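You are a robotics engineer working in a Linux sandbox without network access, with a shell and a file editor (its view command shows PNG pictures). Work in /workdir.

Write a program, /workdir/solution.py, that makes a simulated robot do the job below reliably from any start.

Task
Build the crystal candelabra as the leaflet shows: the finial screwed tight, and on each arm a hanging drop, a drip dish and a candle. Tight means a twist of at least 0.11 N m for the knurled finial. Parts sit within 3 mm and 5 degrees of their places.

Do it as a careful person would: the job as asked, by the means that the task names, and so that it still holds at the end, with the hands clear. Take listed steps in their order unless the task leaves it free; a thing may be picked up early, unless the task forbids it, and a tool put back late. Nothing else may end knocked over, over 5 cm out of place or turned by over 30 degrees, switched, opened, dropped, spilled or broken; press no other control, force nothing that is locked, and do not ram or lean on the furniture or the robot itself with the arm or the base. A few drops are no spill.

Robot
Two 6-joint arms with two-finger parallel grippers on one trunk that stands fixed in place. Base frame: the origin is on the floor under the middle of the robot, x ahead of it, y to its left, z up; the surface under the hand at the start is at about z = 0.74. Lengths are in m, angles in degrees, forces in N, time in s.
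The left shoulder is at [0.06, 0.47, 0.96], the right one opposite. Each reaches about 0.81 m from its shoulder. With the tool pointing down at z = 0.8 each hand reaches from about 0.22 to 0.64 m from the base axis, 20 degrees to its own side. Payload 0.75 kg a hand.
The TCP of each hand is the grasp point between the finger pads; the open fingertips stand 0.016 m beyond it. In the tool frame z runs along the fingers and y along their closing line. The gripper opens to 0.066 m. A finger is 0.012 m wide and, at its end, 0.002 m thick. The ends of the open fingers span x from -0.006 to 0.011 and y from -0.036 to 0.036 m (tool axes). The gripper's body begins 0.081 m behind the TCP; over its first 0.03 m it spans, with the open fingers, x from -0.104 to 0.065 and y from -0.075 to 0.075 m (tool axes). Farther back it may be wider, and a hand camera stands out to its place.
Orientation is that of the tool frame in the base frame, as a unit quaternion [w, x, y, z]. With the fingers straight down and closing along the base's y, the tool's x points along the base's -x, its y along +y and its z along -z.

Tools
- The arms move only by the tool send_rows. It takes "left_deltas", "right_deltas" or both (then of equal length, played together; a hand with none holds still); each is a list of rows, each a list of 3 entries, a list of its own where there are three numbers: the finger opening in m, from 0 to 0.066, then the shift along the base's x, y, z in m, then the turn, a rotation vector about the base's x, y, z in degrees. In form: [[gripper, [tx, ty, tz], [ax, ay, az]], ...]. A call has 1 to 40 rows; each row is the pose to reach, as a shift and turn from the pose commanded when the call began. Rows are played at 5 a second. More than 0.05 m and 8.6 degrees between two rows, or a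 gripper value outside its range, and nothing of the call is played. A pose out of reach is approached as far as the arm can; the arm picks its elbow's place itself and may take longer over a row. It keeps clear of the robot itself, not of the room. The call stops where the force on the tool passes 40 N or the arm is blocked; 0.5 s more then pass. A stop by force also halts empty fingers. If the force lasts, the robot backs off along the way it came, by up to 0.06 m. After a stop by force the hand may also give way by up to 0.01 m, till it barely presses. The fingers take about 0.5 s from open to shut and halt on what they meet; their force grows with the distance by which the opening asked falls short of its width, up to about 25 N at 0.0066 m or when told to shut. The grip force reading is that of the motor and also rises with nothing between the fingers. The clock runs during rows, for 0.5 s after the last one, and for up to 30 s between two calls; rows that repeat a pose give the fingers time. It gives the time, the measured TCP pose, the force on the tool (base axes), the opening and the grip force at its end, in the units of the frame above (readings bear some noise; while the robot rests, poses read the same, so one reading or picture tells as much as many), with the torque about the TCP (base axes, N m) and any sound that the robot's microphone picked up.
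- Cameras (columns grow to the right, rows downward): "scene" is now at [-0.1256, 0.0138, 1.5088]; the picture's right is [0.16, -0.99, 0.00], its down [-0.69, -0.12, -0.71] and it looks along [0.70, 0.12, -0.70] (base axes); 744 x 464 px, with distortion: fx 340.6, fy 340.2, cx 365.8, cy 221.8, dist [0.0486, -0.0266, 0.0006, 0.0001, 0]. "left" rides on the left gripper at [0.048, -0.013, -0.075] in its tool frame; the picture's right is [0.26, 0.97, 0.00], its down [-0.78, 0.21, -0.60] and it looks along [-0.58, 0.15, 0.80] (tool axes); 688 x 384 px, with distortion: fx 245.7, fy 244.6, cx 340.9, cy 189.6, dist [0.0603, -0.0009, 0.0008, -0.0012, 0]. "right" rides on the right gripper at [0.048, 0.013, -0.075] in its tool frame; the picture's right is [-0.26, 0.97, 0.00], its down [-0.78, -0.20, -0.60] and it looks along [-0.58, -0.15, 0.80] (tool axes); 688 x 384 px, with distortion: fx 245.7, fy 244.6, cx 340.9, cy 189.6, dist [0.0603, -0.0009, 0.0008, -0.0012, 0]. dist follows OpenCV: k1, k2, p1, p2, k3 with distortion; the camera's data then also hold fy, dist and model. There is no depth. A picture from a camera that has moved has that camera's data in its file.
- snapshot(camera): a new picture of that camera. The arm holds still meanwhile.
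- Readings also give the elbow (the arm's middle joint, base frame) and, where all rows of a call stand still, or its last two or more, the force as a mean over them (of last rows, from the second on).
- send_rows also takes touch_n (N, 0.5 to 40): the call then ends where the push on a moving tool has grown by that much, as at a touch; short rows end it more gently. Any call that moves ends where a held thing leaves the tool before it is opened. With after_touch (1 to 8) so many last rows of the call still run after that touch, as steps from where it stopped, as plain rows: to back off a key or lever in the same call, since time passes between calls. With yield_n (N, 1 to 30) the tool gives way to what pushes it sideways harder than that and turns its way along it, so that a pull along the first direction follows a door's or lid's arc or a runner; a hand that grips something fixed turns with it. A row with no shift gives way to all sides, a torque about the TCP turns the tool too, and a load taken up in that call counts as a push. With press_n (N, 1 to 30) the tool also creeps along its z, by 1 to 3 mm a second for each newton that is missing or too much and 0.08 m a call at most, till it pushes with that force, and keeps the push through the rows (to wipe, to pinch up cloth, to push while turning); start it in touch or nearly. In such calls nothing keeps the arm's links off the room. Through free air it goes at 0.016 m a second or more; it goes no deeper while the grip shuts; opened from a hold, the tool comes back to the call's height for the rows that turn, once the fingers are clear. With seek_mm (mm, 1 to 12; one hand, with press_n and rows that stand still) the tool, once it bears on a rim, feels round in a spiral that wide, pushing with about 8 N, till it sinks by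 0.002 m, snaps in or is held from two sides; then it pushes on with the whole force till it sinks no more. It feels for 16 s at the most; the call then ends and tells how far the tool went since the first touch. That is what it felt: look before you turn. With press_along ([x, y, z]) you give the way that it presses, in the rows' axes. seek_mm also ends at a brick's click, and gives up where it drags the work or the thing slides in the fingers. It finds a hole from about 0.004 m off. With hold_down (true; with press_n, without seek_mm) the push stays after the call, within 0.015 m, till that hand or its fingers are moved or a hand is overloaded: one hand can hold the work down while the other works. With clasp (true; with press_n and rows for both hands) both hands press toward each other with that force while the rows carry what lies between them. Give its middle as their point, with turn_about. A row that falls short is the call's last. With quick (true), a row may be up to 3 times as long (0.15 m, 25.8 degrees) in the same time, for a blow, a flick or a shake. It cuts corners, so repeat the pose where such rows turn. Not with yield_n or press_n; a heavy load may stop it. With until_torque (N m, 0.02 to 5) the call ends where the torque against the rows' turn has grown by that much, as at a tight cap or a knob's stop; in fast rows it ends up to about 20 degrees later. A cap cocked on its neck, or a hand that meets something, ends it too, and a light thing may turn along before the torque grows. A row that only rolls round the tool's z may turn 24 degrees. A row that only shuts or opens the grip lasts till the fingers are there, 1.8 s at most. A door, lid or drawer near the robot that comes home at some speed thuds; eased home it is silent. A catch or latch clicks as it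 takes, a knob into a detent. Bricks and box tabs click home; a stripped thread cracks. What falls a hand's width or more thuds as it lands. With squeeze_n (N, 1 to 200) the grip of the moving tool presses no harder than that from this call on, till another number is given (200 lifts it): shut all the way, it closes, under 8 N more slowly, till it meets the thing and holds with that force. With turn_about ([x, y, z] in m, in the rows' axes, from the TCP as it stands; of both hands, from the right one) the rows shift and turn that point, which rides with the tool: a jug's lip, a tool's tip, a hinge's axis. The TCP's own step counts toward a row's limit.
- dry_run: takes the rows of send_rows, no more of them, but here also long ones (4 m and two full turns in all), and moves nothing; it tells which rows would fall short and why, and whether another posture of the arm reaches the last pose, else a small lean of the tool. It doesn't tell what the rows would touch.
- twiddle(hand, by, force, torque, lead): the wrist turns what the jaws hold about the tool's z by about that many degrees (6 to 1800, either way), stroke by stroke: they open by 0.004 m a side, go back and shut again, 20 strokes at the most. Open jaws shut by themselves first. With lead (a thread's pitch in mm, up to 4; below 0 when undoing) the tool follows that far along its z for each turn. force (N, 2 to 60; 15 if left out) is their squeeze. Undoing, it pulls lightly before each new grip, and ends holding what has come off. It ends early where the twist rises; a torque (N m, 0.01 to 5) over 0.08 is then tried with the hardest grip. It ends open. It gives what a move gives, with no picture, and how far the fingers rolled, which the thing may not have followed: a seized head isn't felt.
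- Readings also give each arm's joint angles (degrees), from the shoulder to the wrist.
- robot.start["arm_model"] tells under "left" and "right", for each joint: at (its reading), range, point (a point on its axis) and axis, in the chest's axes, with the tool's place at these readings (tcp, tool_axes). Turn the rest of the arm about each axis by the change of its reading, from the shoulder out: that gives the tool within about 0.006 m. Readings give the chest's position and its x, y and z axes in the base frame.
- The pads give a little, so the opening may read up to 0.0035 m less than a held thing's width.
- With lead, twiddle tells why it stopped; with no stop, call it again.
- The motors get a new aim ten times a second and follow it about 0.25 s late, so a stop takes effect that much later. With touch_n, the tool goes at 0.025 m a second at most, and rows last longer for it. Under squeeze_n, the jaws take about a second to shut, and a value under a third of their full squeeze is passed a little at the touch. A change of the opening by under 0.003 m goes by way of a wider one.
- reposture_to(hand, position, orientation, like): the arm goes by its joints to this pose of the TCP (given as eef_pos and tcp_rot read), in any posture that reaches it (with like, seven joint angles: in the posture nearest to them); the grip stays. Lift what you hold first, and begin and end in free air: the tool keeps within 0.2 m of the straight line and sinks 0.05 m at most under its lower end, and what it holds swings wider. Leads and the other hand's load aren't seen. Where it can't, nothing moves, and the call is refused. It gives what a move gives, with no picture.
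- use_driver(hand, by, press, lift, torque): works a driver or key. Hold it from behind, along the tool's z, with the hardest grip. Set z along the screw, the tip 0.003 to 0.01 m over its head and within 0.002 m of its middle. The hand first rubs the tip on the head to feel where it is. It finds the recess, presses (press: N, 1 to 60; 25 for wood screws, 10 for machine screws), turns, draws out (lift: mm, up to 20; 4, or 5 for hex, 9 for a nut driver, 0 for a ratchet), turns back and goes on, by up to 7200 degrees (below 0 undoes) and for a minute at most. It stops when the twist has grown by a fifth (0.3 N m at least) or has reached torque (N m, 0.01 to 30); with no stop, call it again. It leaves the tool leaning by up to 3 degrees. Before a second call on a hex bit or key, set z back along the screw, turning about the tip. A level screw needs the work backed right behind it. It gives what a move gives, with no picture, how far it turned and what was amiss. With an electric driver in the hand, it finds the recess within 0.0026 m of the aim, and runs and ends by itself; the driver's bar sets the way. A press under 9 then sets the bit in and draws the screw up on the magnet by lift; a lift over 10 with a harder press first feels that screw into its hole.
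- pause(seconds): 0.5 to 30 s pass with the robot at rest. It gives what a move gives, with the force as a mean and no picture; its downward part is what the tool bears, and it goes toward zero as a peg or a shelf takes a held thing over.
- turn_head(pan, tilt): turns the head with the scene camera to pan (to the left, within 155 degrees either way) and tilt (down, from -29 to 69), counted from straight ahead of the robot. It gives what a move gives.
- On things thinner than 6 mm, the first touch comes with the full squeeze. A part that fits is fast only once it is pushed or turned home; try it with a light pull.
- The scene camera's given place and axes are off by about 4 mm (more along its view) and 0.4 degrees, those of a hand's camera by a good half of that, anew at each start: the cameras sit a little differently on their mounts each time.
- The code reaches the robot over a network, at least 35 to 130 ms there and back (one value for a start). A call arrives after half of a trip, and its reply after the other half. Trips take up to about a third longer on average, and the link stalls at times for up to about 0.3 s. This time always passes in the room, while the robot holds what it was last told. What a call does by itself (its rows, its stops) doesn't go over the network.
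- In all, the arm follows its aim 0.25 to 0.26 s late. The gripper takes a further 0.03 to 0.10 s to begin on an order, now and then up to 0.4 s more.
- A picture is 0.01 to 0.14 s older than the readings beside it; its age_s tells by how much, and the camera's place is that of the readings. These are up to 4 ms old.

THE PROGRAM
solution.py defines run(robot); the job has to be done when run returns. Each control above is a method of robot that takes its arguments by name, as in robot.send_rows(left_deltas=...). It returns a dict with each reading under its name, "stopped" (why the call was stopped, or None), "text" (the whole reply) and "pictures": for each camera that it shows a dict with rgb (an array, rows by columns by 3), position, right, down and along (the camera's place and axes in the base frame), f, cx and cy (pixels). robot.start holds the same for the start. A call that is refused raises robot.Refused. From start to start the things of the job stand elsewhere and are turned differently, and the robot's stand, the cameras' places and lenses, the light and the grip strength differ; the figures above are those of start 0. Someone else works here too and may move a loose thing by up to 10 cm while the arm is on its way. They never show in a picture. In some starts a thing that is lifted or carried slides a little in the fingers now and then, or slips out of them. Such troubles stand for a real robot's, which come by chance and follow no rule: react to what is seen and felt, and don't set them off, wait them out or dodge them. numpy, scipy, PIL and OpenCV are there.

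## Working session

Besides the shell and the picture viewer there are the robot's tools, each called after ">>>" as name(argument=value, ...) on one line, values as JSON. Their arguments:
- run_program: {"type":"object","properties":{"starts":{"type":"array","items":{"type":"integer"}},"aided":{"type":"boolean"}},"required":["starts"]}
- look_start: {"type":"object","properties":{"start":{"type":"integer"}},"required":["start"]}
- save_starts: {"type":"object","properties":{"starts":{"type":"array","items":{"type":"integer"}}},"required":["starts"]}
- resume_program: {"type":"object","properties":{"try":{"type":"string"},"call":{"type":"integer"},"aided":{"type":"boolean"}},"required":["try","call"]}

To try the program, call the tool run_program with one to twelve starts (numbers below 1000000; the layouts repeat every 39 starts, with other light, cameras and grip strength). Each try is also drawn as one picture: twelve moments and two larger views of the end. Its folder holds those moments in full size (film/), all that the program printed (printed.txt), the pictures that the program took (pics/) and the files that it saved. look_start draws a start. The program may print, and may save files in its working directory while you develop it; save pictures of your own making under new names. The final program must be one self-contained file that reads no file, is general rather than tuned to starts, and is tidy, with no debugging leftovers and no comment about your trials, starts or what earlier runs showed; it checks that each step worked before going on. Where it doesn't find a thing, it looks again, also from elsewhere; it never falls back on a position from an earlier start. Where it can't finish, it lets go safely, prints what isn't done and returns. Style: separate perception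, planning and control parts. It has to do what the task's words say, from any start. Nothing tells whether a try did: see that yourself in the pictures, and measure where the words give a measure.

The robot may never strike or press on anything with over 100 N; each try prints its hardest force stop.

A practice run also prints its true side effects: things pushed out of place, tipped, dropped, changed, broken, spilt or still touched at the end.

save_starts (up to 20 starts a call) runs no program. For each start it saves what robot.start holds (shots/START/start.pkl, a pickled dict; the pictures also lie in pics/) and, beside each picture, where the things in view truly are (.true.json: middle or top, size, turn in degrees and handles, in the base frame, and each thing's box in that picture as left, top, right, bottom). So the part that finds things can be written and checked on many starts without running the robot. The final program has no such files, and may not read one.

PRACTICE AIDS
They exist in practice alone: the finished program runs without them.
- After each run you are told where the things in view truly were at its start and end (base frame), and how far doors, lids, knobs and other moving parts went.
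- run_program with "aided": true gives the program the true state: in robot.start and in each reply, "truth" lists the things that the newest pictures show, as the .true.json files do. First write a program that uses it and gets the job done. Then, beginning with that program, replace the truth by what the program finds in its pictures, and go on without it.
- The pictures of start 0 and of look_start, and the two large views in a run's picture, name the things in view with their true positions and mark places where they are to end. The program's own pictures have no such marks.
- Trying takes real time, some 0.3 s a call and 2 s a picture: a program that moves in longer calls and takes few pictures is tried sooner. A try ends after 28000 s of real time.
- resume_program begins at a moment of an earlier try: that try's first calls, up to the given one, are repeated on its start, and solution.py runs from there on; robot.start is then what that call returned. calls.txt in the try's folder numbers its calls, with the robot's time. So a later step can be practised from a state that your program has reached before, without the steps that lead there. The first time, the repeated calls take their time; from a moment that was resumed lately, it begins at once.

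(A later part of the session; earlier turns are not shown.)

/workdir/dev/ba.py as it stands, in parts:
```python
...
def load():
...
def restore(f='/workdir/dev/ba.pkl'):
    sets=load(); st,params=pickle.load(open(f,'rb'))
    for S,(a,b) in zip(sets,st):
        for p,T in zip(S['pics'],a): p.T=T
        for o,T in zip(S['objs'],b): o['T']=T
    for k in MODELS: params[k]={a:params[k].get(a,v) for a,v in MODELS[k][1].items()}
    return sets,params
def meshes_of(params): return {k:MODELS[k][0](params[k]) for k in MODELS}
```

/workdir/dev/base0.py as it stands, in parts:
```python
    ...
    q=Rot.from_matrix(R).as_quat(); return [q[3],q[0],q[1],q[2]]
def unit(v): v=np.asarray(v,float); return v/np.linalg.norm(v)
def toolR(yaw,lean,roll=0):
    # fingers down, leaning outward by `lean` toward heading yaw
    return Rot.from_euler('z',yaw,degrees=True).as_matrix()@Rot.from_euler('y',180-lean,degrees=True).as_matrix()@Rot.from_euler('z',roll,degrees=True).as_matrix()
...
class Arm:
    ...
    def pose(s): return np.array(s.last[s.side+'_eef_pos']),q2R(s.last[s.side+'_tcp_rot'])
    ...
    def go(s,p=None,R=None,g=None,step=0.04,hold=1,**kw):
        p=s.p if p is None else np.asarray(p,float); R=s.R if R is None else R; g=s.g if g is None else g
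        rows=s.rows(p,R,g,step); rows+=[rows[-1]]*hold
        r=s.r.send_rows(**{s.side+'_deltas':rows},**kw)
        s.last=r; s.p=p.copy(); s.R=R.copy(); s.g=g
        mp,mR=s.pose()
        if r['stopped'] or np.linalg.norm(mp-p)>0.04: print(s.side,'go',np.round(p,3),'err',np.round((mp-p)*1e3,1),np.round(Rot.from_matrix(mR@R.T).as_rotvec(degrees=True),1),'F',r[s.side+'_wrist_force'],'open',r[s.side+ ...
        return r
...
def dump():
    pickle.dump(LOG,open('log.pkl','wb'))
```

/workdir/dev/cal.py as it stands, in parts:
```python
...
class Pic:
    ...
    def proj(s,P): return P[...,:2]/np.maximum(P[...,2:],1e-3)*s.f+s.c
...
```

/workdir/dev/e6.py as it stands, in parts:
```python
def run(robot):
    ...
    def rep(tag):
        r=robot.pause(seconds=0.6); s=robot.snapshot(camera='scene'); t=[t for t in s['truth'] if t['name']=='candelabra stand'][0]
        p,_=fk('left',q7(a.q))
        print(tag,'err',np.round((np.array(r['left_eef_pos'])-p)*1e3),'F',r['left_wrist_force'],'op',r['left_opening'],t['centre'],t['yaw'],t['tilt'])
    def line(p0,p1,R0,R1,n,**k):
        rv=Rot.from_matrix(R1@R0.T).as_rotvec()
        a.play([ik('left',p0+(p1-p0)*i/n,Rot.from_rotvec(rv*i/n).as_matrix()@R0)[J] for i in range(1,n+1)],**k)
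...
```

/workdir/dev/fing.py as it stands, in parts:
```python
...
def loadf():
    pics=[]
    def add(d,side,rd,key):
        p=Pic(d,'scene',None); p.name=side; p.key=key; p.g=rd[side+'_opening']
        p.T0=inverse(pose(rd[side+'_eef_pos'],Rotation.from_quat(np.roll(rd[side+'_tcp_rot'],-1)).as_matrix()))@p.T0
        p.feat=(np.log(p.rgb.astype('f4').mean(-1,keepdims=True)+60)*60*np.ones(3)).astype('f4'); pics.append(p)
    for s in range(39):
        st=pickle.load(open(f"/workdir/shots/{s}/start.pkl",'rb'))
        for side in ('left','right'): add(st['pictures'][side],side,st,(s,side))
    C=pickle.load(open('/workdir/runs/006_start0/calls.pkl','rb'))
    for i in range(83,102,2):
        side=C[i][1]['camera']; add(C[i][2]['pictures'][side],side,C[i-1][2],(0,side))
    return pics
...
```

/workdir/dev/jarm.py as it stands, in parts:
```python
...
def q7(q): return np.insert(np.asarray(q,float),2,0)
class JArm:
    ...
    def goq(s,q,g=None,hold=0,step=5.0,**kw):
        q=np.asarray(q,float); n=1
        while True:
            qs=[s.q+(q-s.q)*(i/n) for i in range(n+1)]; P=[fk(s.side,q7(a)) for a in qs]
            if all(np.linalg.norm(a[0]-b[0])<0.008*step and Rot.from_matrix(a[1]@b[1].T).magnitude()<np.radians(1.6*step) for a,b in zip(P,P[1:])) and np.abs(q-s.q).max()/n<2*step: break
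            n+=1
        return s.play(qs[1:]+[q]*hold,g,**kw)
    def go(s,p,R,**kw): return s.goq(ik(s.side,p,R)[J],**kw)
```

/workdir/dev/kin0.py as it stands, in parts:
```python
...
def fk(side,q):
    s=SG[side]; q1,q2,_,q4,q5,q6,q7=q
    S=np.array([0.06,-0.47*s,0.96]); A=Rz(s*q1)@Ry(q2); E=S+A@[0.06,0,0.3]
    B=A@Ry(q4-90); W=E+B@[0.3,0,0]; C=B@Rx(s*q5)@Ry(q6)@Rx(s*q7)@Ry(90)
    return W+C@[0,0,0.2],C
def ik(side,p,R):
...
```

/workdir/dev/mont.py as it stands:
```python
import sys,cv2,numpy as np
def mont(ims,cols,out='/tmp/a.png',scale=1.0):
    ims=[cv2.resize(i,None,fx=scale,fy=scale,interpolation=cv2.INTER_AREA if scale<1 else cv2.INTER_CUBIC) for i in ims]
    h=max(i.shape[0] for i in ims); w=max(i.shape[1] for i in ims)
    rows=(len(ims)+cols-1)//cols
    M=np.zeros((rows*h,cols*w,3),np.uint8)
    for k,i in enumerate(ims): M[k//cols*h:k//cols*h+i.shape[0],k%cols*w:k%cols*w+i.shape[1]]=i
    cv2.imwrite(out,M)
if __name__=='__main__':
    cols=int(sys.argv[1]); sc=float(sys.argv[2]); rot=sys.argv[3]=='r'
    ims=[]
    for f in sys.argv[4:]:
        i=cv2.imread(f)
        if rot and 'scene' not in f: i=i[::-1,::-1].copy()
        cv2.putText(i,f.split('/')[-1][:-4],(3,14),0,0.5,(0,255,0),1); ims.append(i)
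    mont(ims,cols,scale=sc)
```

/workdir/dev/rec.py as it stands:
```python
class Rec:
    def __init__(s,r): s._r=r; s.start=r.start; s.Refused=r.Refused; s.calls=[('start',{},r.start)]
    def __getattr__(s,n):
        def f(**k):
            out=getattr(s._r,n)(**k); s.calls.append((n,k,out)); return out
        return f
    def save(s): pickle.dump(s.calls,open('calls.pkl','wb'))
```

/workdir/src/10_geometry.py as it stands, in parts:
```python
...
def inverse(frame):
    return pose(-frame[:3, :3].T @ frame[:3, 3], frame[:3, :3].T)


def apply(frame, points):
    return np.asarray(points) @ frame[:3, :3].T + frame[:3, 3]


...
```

```bash
cd /workdir
cat > dev/e7.py <<'E'
def run(robot):
    robot=Rec(robot)
    a=JArm(robot,'left'); b=JArm(robot,'right')
    robot.turn_head(pan=10,tilt=32)
    b.go(np.array([0.3,-0.45,1.15]),toolR(0,20))
    for roll in (0,-45,-90,-135,-170,45,90,135):
        q=ik('left',np.array([0.42,0.1,1.13]),toolR(-50,20))[J]; q[5]=np.clip(roll,-170,170)
        a.goq(q,hold=1,g=0.066 if roll<=0 else 0.02); robot.snapshot(camera='scene')
    # hand-over test: tools facing each other
    for gap in (0.16,0.1,0.06,0.03):
        pa=np.array([0.36,0.0,1.03+0.03]); 
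        a.go(pa+[0,gap/2,0],toolR(-75,50),g=0.066,hold=1)
        b.go(pa+[0,-gap/2,-0.04],toolR(75,55),g=0.066,hold=1)
        robot.snapshot(camera='scene'); robot.snapshot(camera='right')
        print(gap,np.round(np.array(b.last['right_eef_pos'])-fk('right',q7(b.q))[0],3),np.round(np.array(b.last['left_eef_pos'])-fk('left',q7(a.q))[0],3))
    b.go(pa+[0,0.015,-0.045],toolR(75,55),g=0.066,hold=1); robot.snapshot(camera='scene')
    print(np.round(np.array(b.last['right_eef_pos'])-fk('right',q7(b.q))[0],3),b.last['right_wrist_force'])
    robot.save()
E
cat dev/base0.py dev/kin0.py dev/jarm.py dev/rec.py dev/e7.py > solution.py
```

```text
(no output)
```

>>> run_program(starts=[11], aided=true)

```text
start 11: the program ran to its end; ended at 43 s after 36 calls; force stops 0; side effects: none; picture: runs/010_start11/film.png
truly, at the start (base frame, m): candelabra stand middle [0.49, 0.038, 0.857], turned -75.0 degrees; scroll arm middle [0.308, 0.262, 0.804], turned -89.0 degrees; crystal drop middle [0.325, -0.225, 0.794], turned -90.0 degrees; pink drip dish middle [0.556, -0.13, 0.747], turned 47.0 degrees; cream candle middle [0.535, -0.225, 0.815], turned -90.0 degrees; scroll arm middle [0.408, 0.263, 0.804], turned -89.0 degrees; crystal drop middle [0.326, -0.305, 0.794], turned -90.0 degrees; pink drip dish middle [0.456, -0.309, 0.761], turned -90.0 degrees; cream candle middle [0.535, -0.305, 0.815], turned -90.0 degrees; scroll arm middle [0.508, 0.265, 0.804], turned -89.0 degrees; crystal drop middle [0.326, -0.385, 0.794], turned -90.0 degrees; pink drip dish middle [0.569, -0.47, 0.747], turned -53.0 degrees; cream candle middle [0.535, -0.385, 0.815], turned -90.0 degrees; pink glass column middle [0.395, 0.505, 0.792], turned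 52.0 degrees; knurled finial middle [0.538, 0.486, 0.765], turned -41.0 degrees; candle board middle [0.435, -0.305, 0.764], turned -90.0 degrees
truly, at the end (base frame, m): candelabra stand middle [0.49, 0.038, 0.857], turned -75.0 degrees; scroll arm middle [0.308, 0.262, 0.804], turned -89.0 degrees; crystal drop middle [0.325, -0.225, 0.794], turned -90.0 degrees; pink drip dish middle [0.556, -0.13, 0.747], turned 47.0 degrees; cream candle middle [0.535, -0.225, 0.815], turned -90.0 degrees; scroll arm middle [0.408, 0.263, 0.804], turned -89.0 degrees; crystal drop middle [0.326, -0.305, 0.794], turned -90.0 degrees; pink drip dish middle [0.456, -0.309, 0.761], turned -90.0 degrees; cream candle middle [0.535, -0.305, 0.815], turned -90.0 degrees; scroll arm middle [0.508, 0.265, 0.804], turned -89.0 degrees; crystal drop middle [0.326, -0.385, 0.794], turned -90.0 degrees; pink drip dish middle [0.569, -0.47, 0.747], turned -53.0 degrees; cream candle middle [0.535, -0.385, 0.815], turned -90.0 degrees; pink glass column middle [0.395, 0.505, 0.792], turned 52.0 degrees; knurled finial middle [0.538, 0.486, 0.765], turned -41.0 degrees; arm board middle [0.408, 0.301, 0.764], turned -89.0 degrees
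0.16 [ 0.002 -0.002  0.005] [ 0.002 -0.003 -0.007]
0.1 [ 0.001 -0.002 -0.001] [-0.001  0.003 -0.   ]
0.06 [-0.    -0.002 -0.001] [-0.001  0.005  0.001]
0.03 [-0.001 -0.002  0.   ] [-0.001  0.005  0.001]
[ 0.003 -0.004 -0.002] [-6.8, -15.1, 0.3]
```

```bash
cd /workdir; python3 - <<'E'
import sys,glob; sys.path.insert(0,'dev')
import cv2
from mont import mont
fs=sorted(glob.glob('runs/010_start11/pics/*scene.png'))[1:]
ims=[cv2.imread(f) for f in fs]
ims=[(255*(i/255.)**0.6).astype('u1') for i in ims]
mont([i[40:300,220:480] for i in ims[:8]]+[i[130:390,280:540] for i in ims[9:13]],4,scale=1.4)
E
```

```text
(no output)
```

View /tmp/a.png

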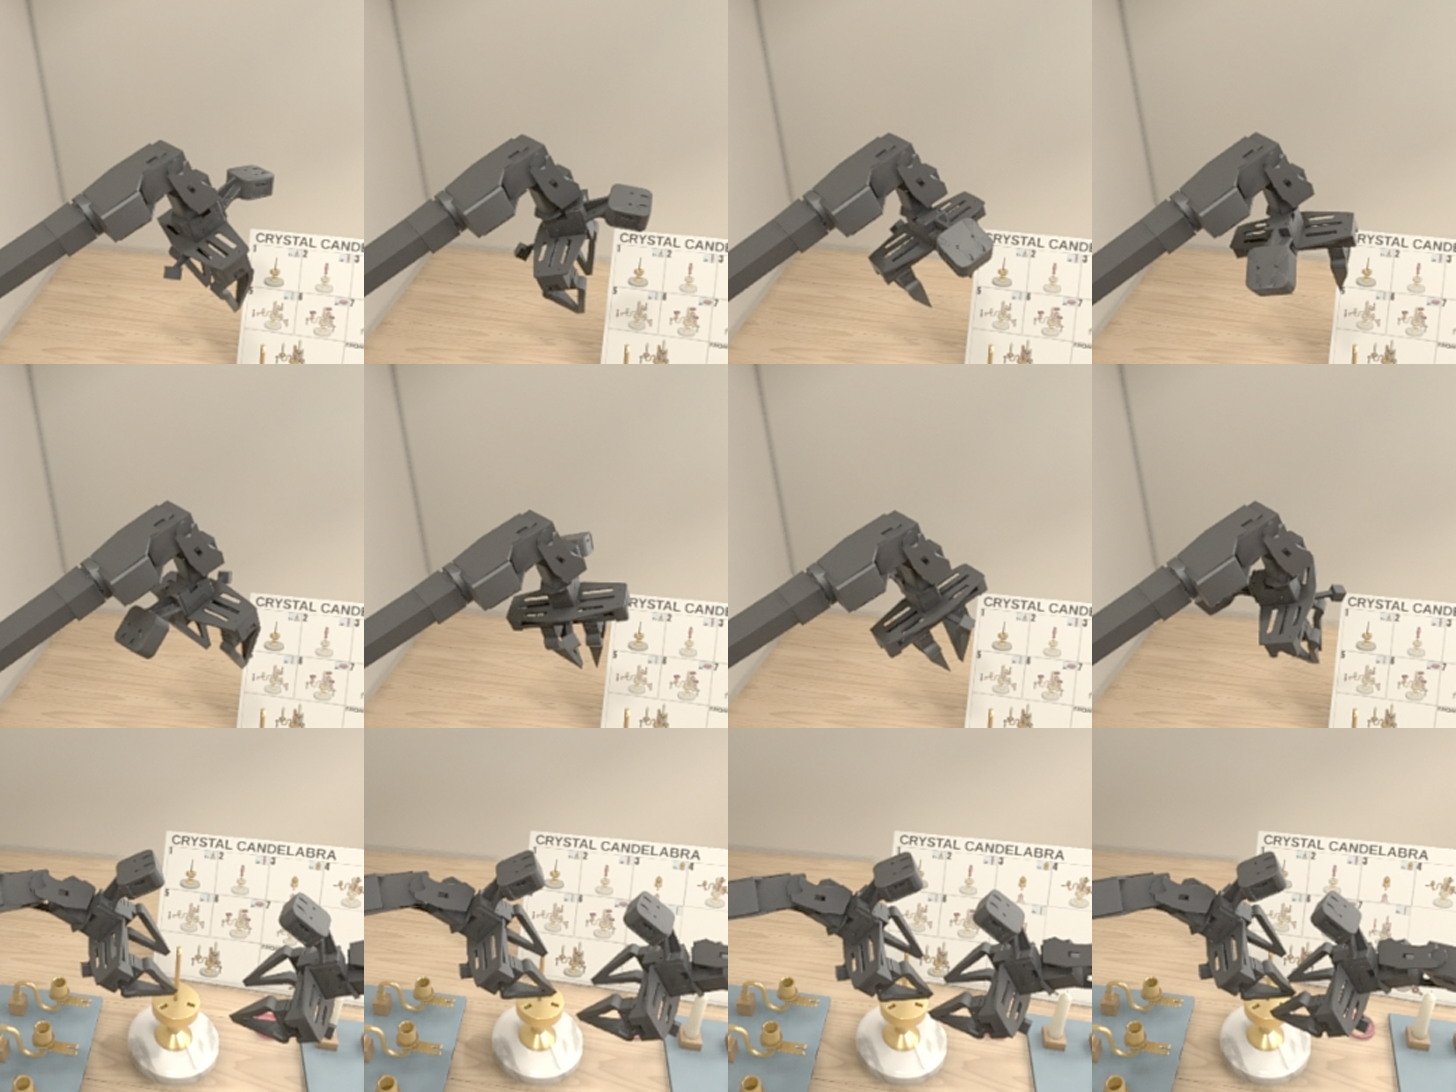

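```bash
cd /workdir/dev; cat > hull.py <<'E'
from cal import *
from mont import mont
from scipy.optimize import minimize
exec(open('base0.py').read().split('LOG=')[0].replace('def unit','def unit0')); exec(open('kin0.py').read())
C=pickle.load(open('/workdir/runs/010_start11/calls.pkl','rb'))
P=[]
for i,(n,k,o) in enumerate(C):
    if n=='snapshot' and k['camera']=='scene' and len(P)<8:
        p=Pic(o['pictures']['scene'],'scene',None); p.q=np.array(C[i-1][2]['left_joint angles']); p.g=C[i-1][2]['left_opening']
        p.dark=cv2.GaussianBlur((p.rgb.mean(-1)<95).astype('f4'),(0,0),0.7); P.append(p)
g=np.stack(np.meshgrid(np.arange(-130,90,4.),np.arange(-100,101,4.),np.arange(-230,30,4.),indexing='ij'),-1); G=g.reshape(-1,3)*MM
def occ(d,pics,G):
    o=np.ones(len(G),'f4')
    for p in pics:
        t,R=fk('left',p.q+np.insert(d[:6],2,0)); u=p.proj(apply(inverse(p.T)@pose(t+d[6:]*MM*3,R),G)).round().astype(int).clip(0,[743,463]); o=np.minimum(o,p.dark[u[:,1],u[:,0]])
    return o
rng=np.random.default_rng(0); mu=np.zeros(9); sd=np.array([.8,.3,.3,3,1.5,.01,1,1,1]); sd0=sd.copy(); Gs=G[occ(mu,P[:1],G)>-1][rng.choice(len(G),30000)]
for it in range(8):
    D=mu+sd*rng.normal(size=(60,9)); sc=np.array([occ(d,P,Gs).sum()-4*((d/sd0)**2).sum() for d in D]); k=np.argsort(-sc)[:10]; mu=D[k].mean(0); sd=0.8*D[k].std(0)+0.2*sd
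print(mu.round(1))
ims=[]
for pics in (P[:5],P):
    V=occ(mu,pics,G).reshape(g.shape[:3])>0.5
    for ax in (1,0):
        im=cv2.resize(cv2.cvtColor((255-np.clip(V.sum(ax)*12+60*V.any(ax),0,255)).astype('u1').T,cv2.COLOR_GRAY2BGR),None,fx=8,fy=8,interpolation=0); o=-130 if ax==1 else -100
        for v in range(-120,101,20): cv2.line(im,((v-o)*2+4,0),((v-o)*2+4,600),(0,0,255),1); cv2.putText(im,str(v),((v-o)*2-8,515),0,0.35,(255,0,0))
        for v in range(-220,21,20): cv2.line(im,(0,(v+230)*2+4),(600,(v+230)*2+4),(0,0,255),1); cv2.putText(im,str(v),(0,(v+230)*2),0,0.35,(255,0,0))
        ims.append(im)
mont(ims,4,scale=0.9)
E
python3 hull.py
```

```text
[-2.6 -0.2 -0.5 -6.  -4.2 -0.   2.9  0.6  0. ]
```

View /tmp/a.png

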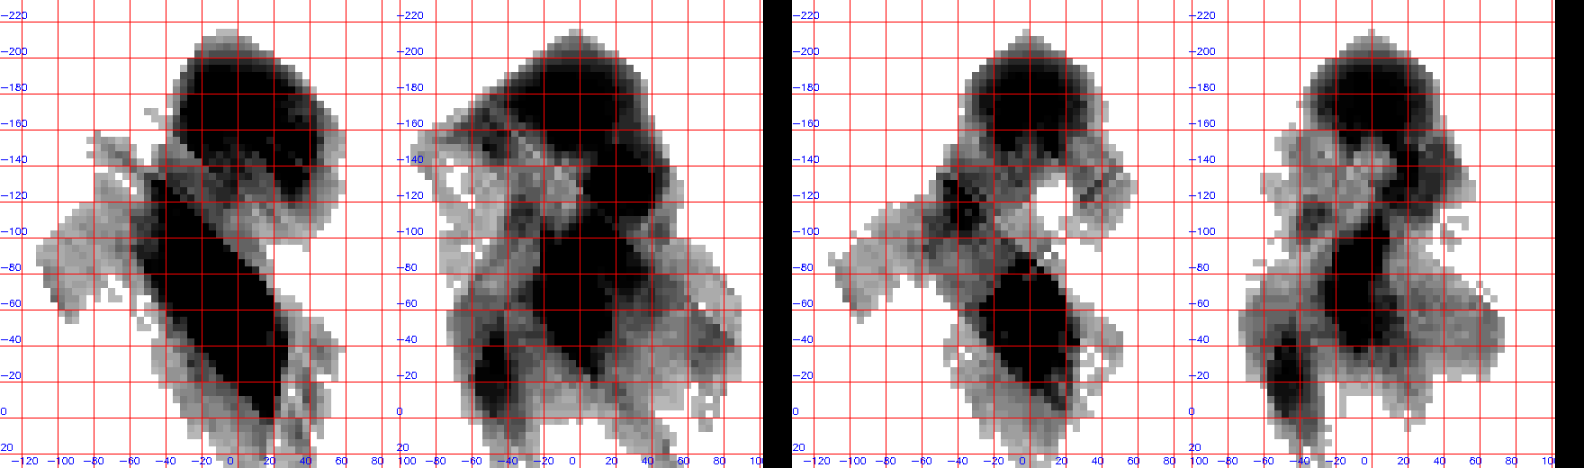

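```bash
cd /workdir/dev; cat > hull2.py <<'E'
from cal import *
from mont import mont
exec(open('base0.py').read().split('LOG=')[0].replace('def unit','def unit0')); exec(open('kin0.py').read())
C=pickle.load(open('/workdir/runs/010_start11/calls.pkl','rb'))
B=[((-30,30),(-75,75),(-112,-72)),((-22,22),(-28,28),(-215,-112)),((-114,-60),(-23,23),(-142,-92)),((-60,-20),(-15,15),(-140,-105)),((30,65),(-25,0),(-100,-74))]
ims=[]
for i,(n,k,o) in enumerate(C):
    if n=='snapshot' and k['camera']=='scene':
        p=Pic(o['pictures']['scene'],'scene',None); q=np.array(C[i-1][2]['left_joint angles']); g=C[i-1][2]['left_opening']*500
        t,R=fk('left',q+np.array([-0.5,0,0,0,0,-1,0])); T=inverse(p.T)@pose(t,R); im=cv2.resize((255*(p.rgb[...,::-1]/255.)**0.55).astype('u1'),None,fx=3,fy=3,interpolation=cv2.INTER_CUBIC)
        def draw(V,col):
            u=(p.proj(apply(T,np.array(V)*MM))*3+1).astype(int)
            for a in range(8):
                for b in (1,2,4):
                    if not a&b: cv2.line(im,tuple(map(int,u[a])),tuple(map(int,u[a|b])),col,1,cv2.LINE_AA)
        for b in B: draw(list(itertools.product(*b)),(0,255,0))
        for s in (1,-1):
            draw([(x,s*(g+y),z) for z,xs,ys in ((14.2,(-.7,9),(0,1.7)),(-55,(-25,23),(6.5,31))) for x in xs for y in ys],(0,0,255))
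        c=p.proj(apply(T,[0,0,-0.1]))*3; x,y=int(c[0]),int(c[1]); ims.append(im[y-220:y+220,x-240:x+240])
mont([ims[i] for i in (0,2,3,5,7,8)],3)
E
python3 hull2.py
```

```text
(no output)
```

View /tmp/a.png

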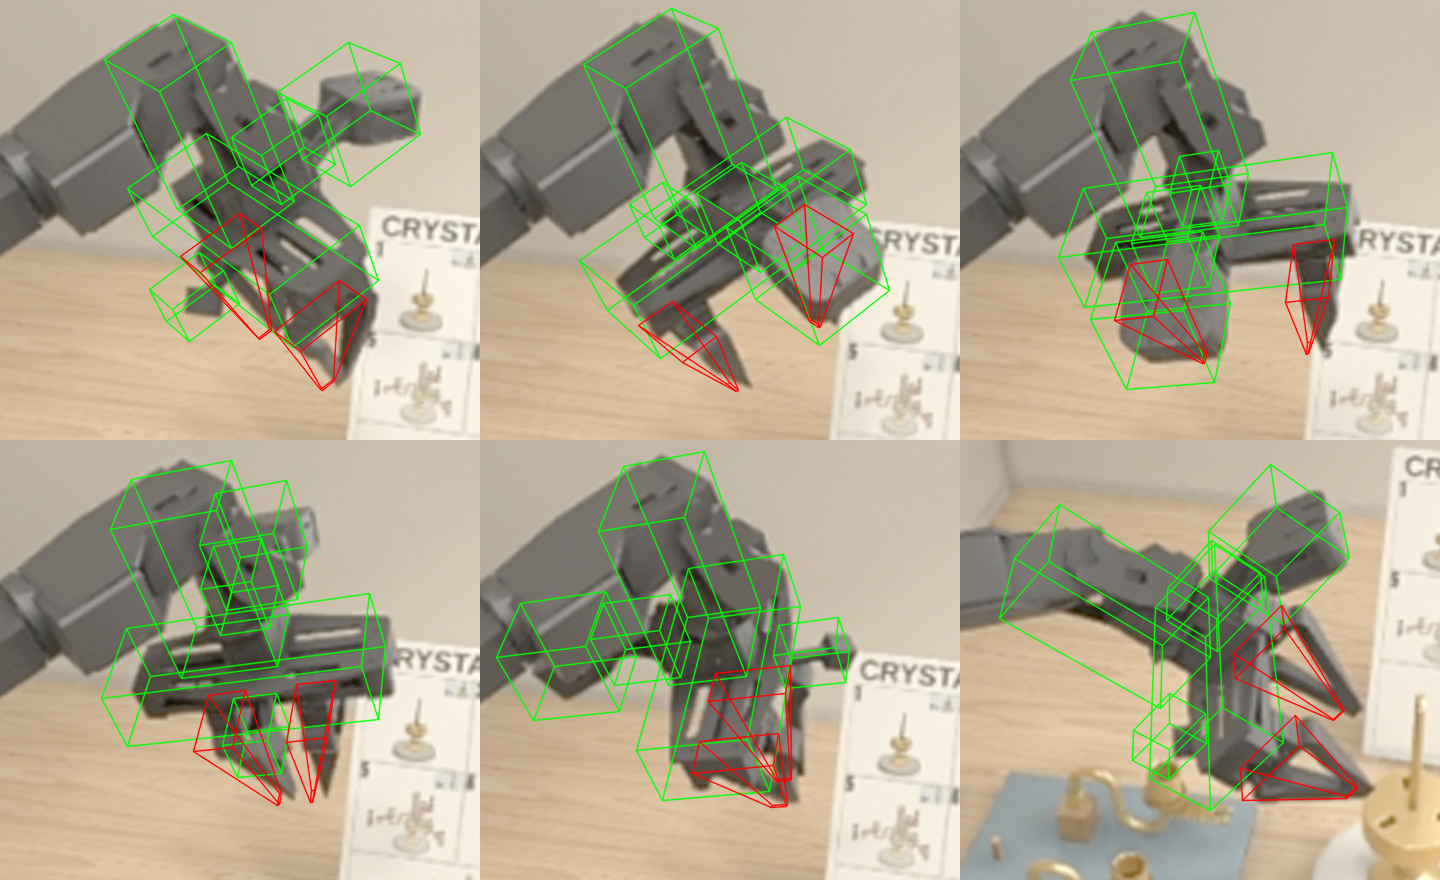

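```bash
cd /workdir/dev; cat > top.py <<'E'
from cal import *
from mont import mont
ims=[]
for s in range(39):
    st=pickle.load(open(f'/workdir/shots/{s}/start.pkl','rb')); p=Pic(st['pictures']['scene'],'scene',None)
    xs=np.arange(1.0,0.15,-0.005); ys=np.arange(0.9,-0.7,-0.005); G=np.stack([*np.meshgrid(xs,ys,indexing='ij'),np.full((len(xs),len(ys)),0.74)],-1)
    u=p.proj(apply(inverse(p.T),G)).astype('f4'); im=cv2.remap(p.rgb[...,::-1],u[...,0],u[...,1],cv2.INTER_LINEAR).copy()
    for x in (0.3,0.5,0.7): cv2.line(im,(0,int((1-x)/0.005)),(400,int((1-x)/0.005)),(0,255,0),1)
    cv2.putText(im,str(s),(3,14),0,0.5,(0,0,255),2); ims.append(im)
mont(ims,5)
E
python3 top.py
```

```text
(no output)
```

View /tmp/a.png

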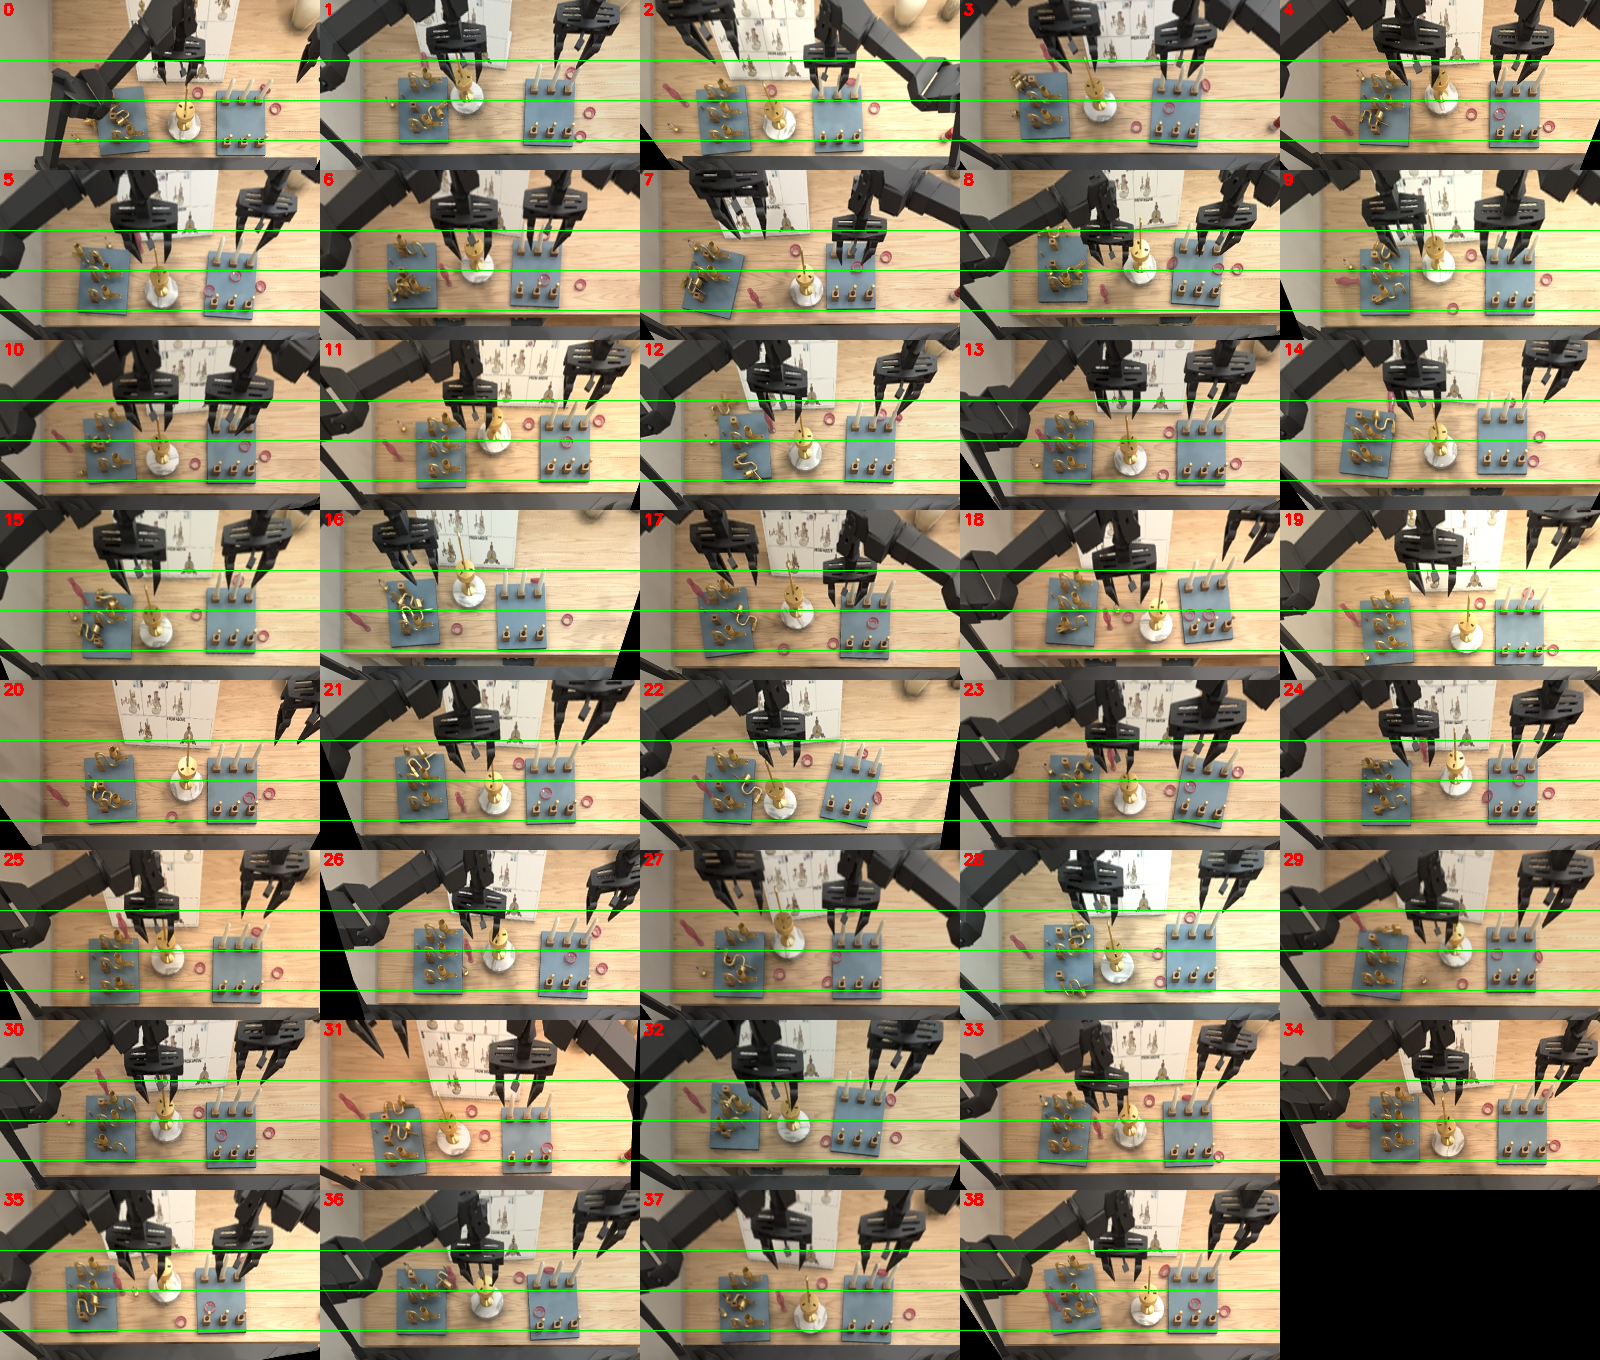

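```bash
cd /workdir/dev; python3 - <<'E'
import pickle
st,params=pickle.load(open('ba.pkl','rb'))
for k,p in params.items(): print(k,{a:round(float(v),1) for a,v in p.items()})
E
cd /workdir; python3 - <<'E'
import sys; sys.path.insert(0,'dev')
from ba import *
from mont import mont
sets,params=restore(); ms=meshes_of(params)
pickle.dump([dict(s=S['s'],pics=[dict(name=p.name,T=p.T,T0=p.T0) for p in S['pics']],objs=[dict(name=o['name'],T=o['T']) for o in S['objs']]) for S in sets],open('dev/truecams.pkl','wb'))
ims=[]
for name,mid in (('crystal drop',[0,0,0.05]),('scroll arm',[0.125,0,0.02]),('knurled finial',[0,0,0.025]),('candelabra stand',[0,0,0.225])):
    c=[]
    for S in sets:
        for p in S['pics']:
            for o in S['objs']:
                if o['name']==name:
                    P=apply(inverse(p.T)@o['T'],mid); u=p.proj(P)
                    if P[2]>0.03 and 40<u[0]<640 and 40<u[1]<340 and p.ok[int(u[1]),int(u[0])]: c.append((P[2],u,p))
    c.sort(key=lambda a:a[0])
    for z,u,p in c[:4]:
        h=min(int(0.04*245/z),110); im=cv2.getRectSubPix(p.rgb[...,::-1].copy(),(2*h,2*h),tuple(map(float,u)))[::-1,::-1]; ims.append(cv2.resize(im,(300,300),interpolation=cv2.INTER_CUBIC))
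mont(ims,4)
E
```

```text
scroll arm {'ta': 7.1, 'tb': 3.1, 'th': 18.8, 'ba': 6.7, 'bb': 5.8, 'bh': 18.9, 'tr': 4.8, 'cx': 80.2, 'c0': 23.6, 'cr0': 6.0, 'fr': 19.0, 'c1': 32.8, 'c2': 35.5, 'cr': 14.5, 'cr2': 13.5, 'c3': 61.4, 'ci': 11.2, 'c4': 39.3, 'fw': 9.9, 'sw': 2.7, 'f0': 81.1, 'f1': 121.7, 'f2': 138.2, 'fz0': 17.4, 'fz1': 20.3, 'tx0': 0.3, 'tz0': 34.2, 'tx1': 5.5, 'tz1': 42.1, 'tx2': 18.6, 'tz2': 44.1, 'tx3': 29.7, 'tz3': 41.0, 'tx4': 35.5, 'tz4': 33.2, 'tx5': 40.7, 'tz5': -1.9, 'tx6': 45.5, 'tz6': -8.8, 'tx7': 53.3, 'tz7': -12.5, 'tx8': 68.0, 'tz8': -12.4, 'tx9': 76.1, 'tz9': -7.5, 'tx10': 80.0, 'tz10': 0.1}
candelabra stand {'b1': 22.7, 'b2': 26.2, 'br': 74.9, 'r0': 33.4, 'z0': 29.9, 'r1': 10.9, 'z1': 47.3, 'r2': 8.9, 'z2': 54.9, 'r3': 15.6, 'z3': 67.0, 'r4': 9.0, 'z4': 79.8, 'r5': 12.2, 'z5': 85.7, 'r6': 33.7, 'z6': 90.8, 'z7': 97.1, 'hr': 39.8, 'hz': 119.0, 'rr': 3.7, 'sa': 7.1, 'sb': 4.0, 'sr': 26.0, 'so': -29.8}
pink glass column {'ri': 4.6, 'r0': 12.8, 'r1': 13.8, 'z1': 5.1, 'r2': 9.0, 'z2': 14.8, 'r3': 9.2, 'z3': 31.5, 'r4': 16.5, 'z4': 57.6, 'r5': 16.5, 'z5': 71.1, 'r6': 9.4, 'z6': 92.0, 'r7': 11.9}
knurled finial {'r0': 13.2, 'z1': 15.8, 'r2': 7.8, 'z2': 19.8, 'r3': 13.5, 'z3': 28.0, 'r4': 11.0, 'z4': 38.0}
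pink drip dish {'ri': 14.8, 'r0': 19.0, 'r1': 26.8, 'z1': 5.1, 'r2': 27.5, 'r3': 27.5, 'r4': 24.4, 'z4': 7.8, 'z5': 2.8}
cream candle {'r0': 11.1, 'r1': 9.2, 'z1': 112.9, 'r2': 3.0, 'z2': 121.9}
crystal drop {'h0': 65.1, 'r0': 2.1, 'hr': 7.4, 'h1': 66.9, 'h2': 78.0, 'r3': 5.6, 'nr': 1.4, 'n0': 48.0, 'g1': 9.0, 'gz1': 12.0, 'g2': 9.0, 'gz2': 36.0}
arm board {'x': -30.1, 'a': 13.9, 'b': 13.9, 'h': 48.7, 'ha': 7.5, 'hb': 4.5}
candle board {'da': 15.9, 'dh': 48.7, 'ca': 17.2, 'ch': 34.7}
```

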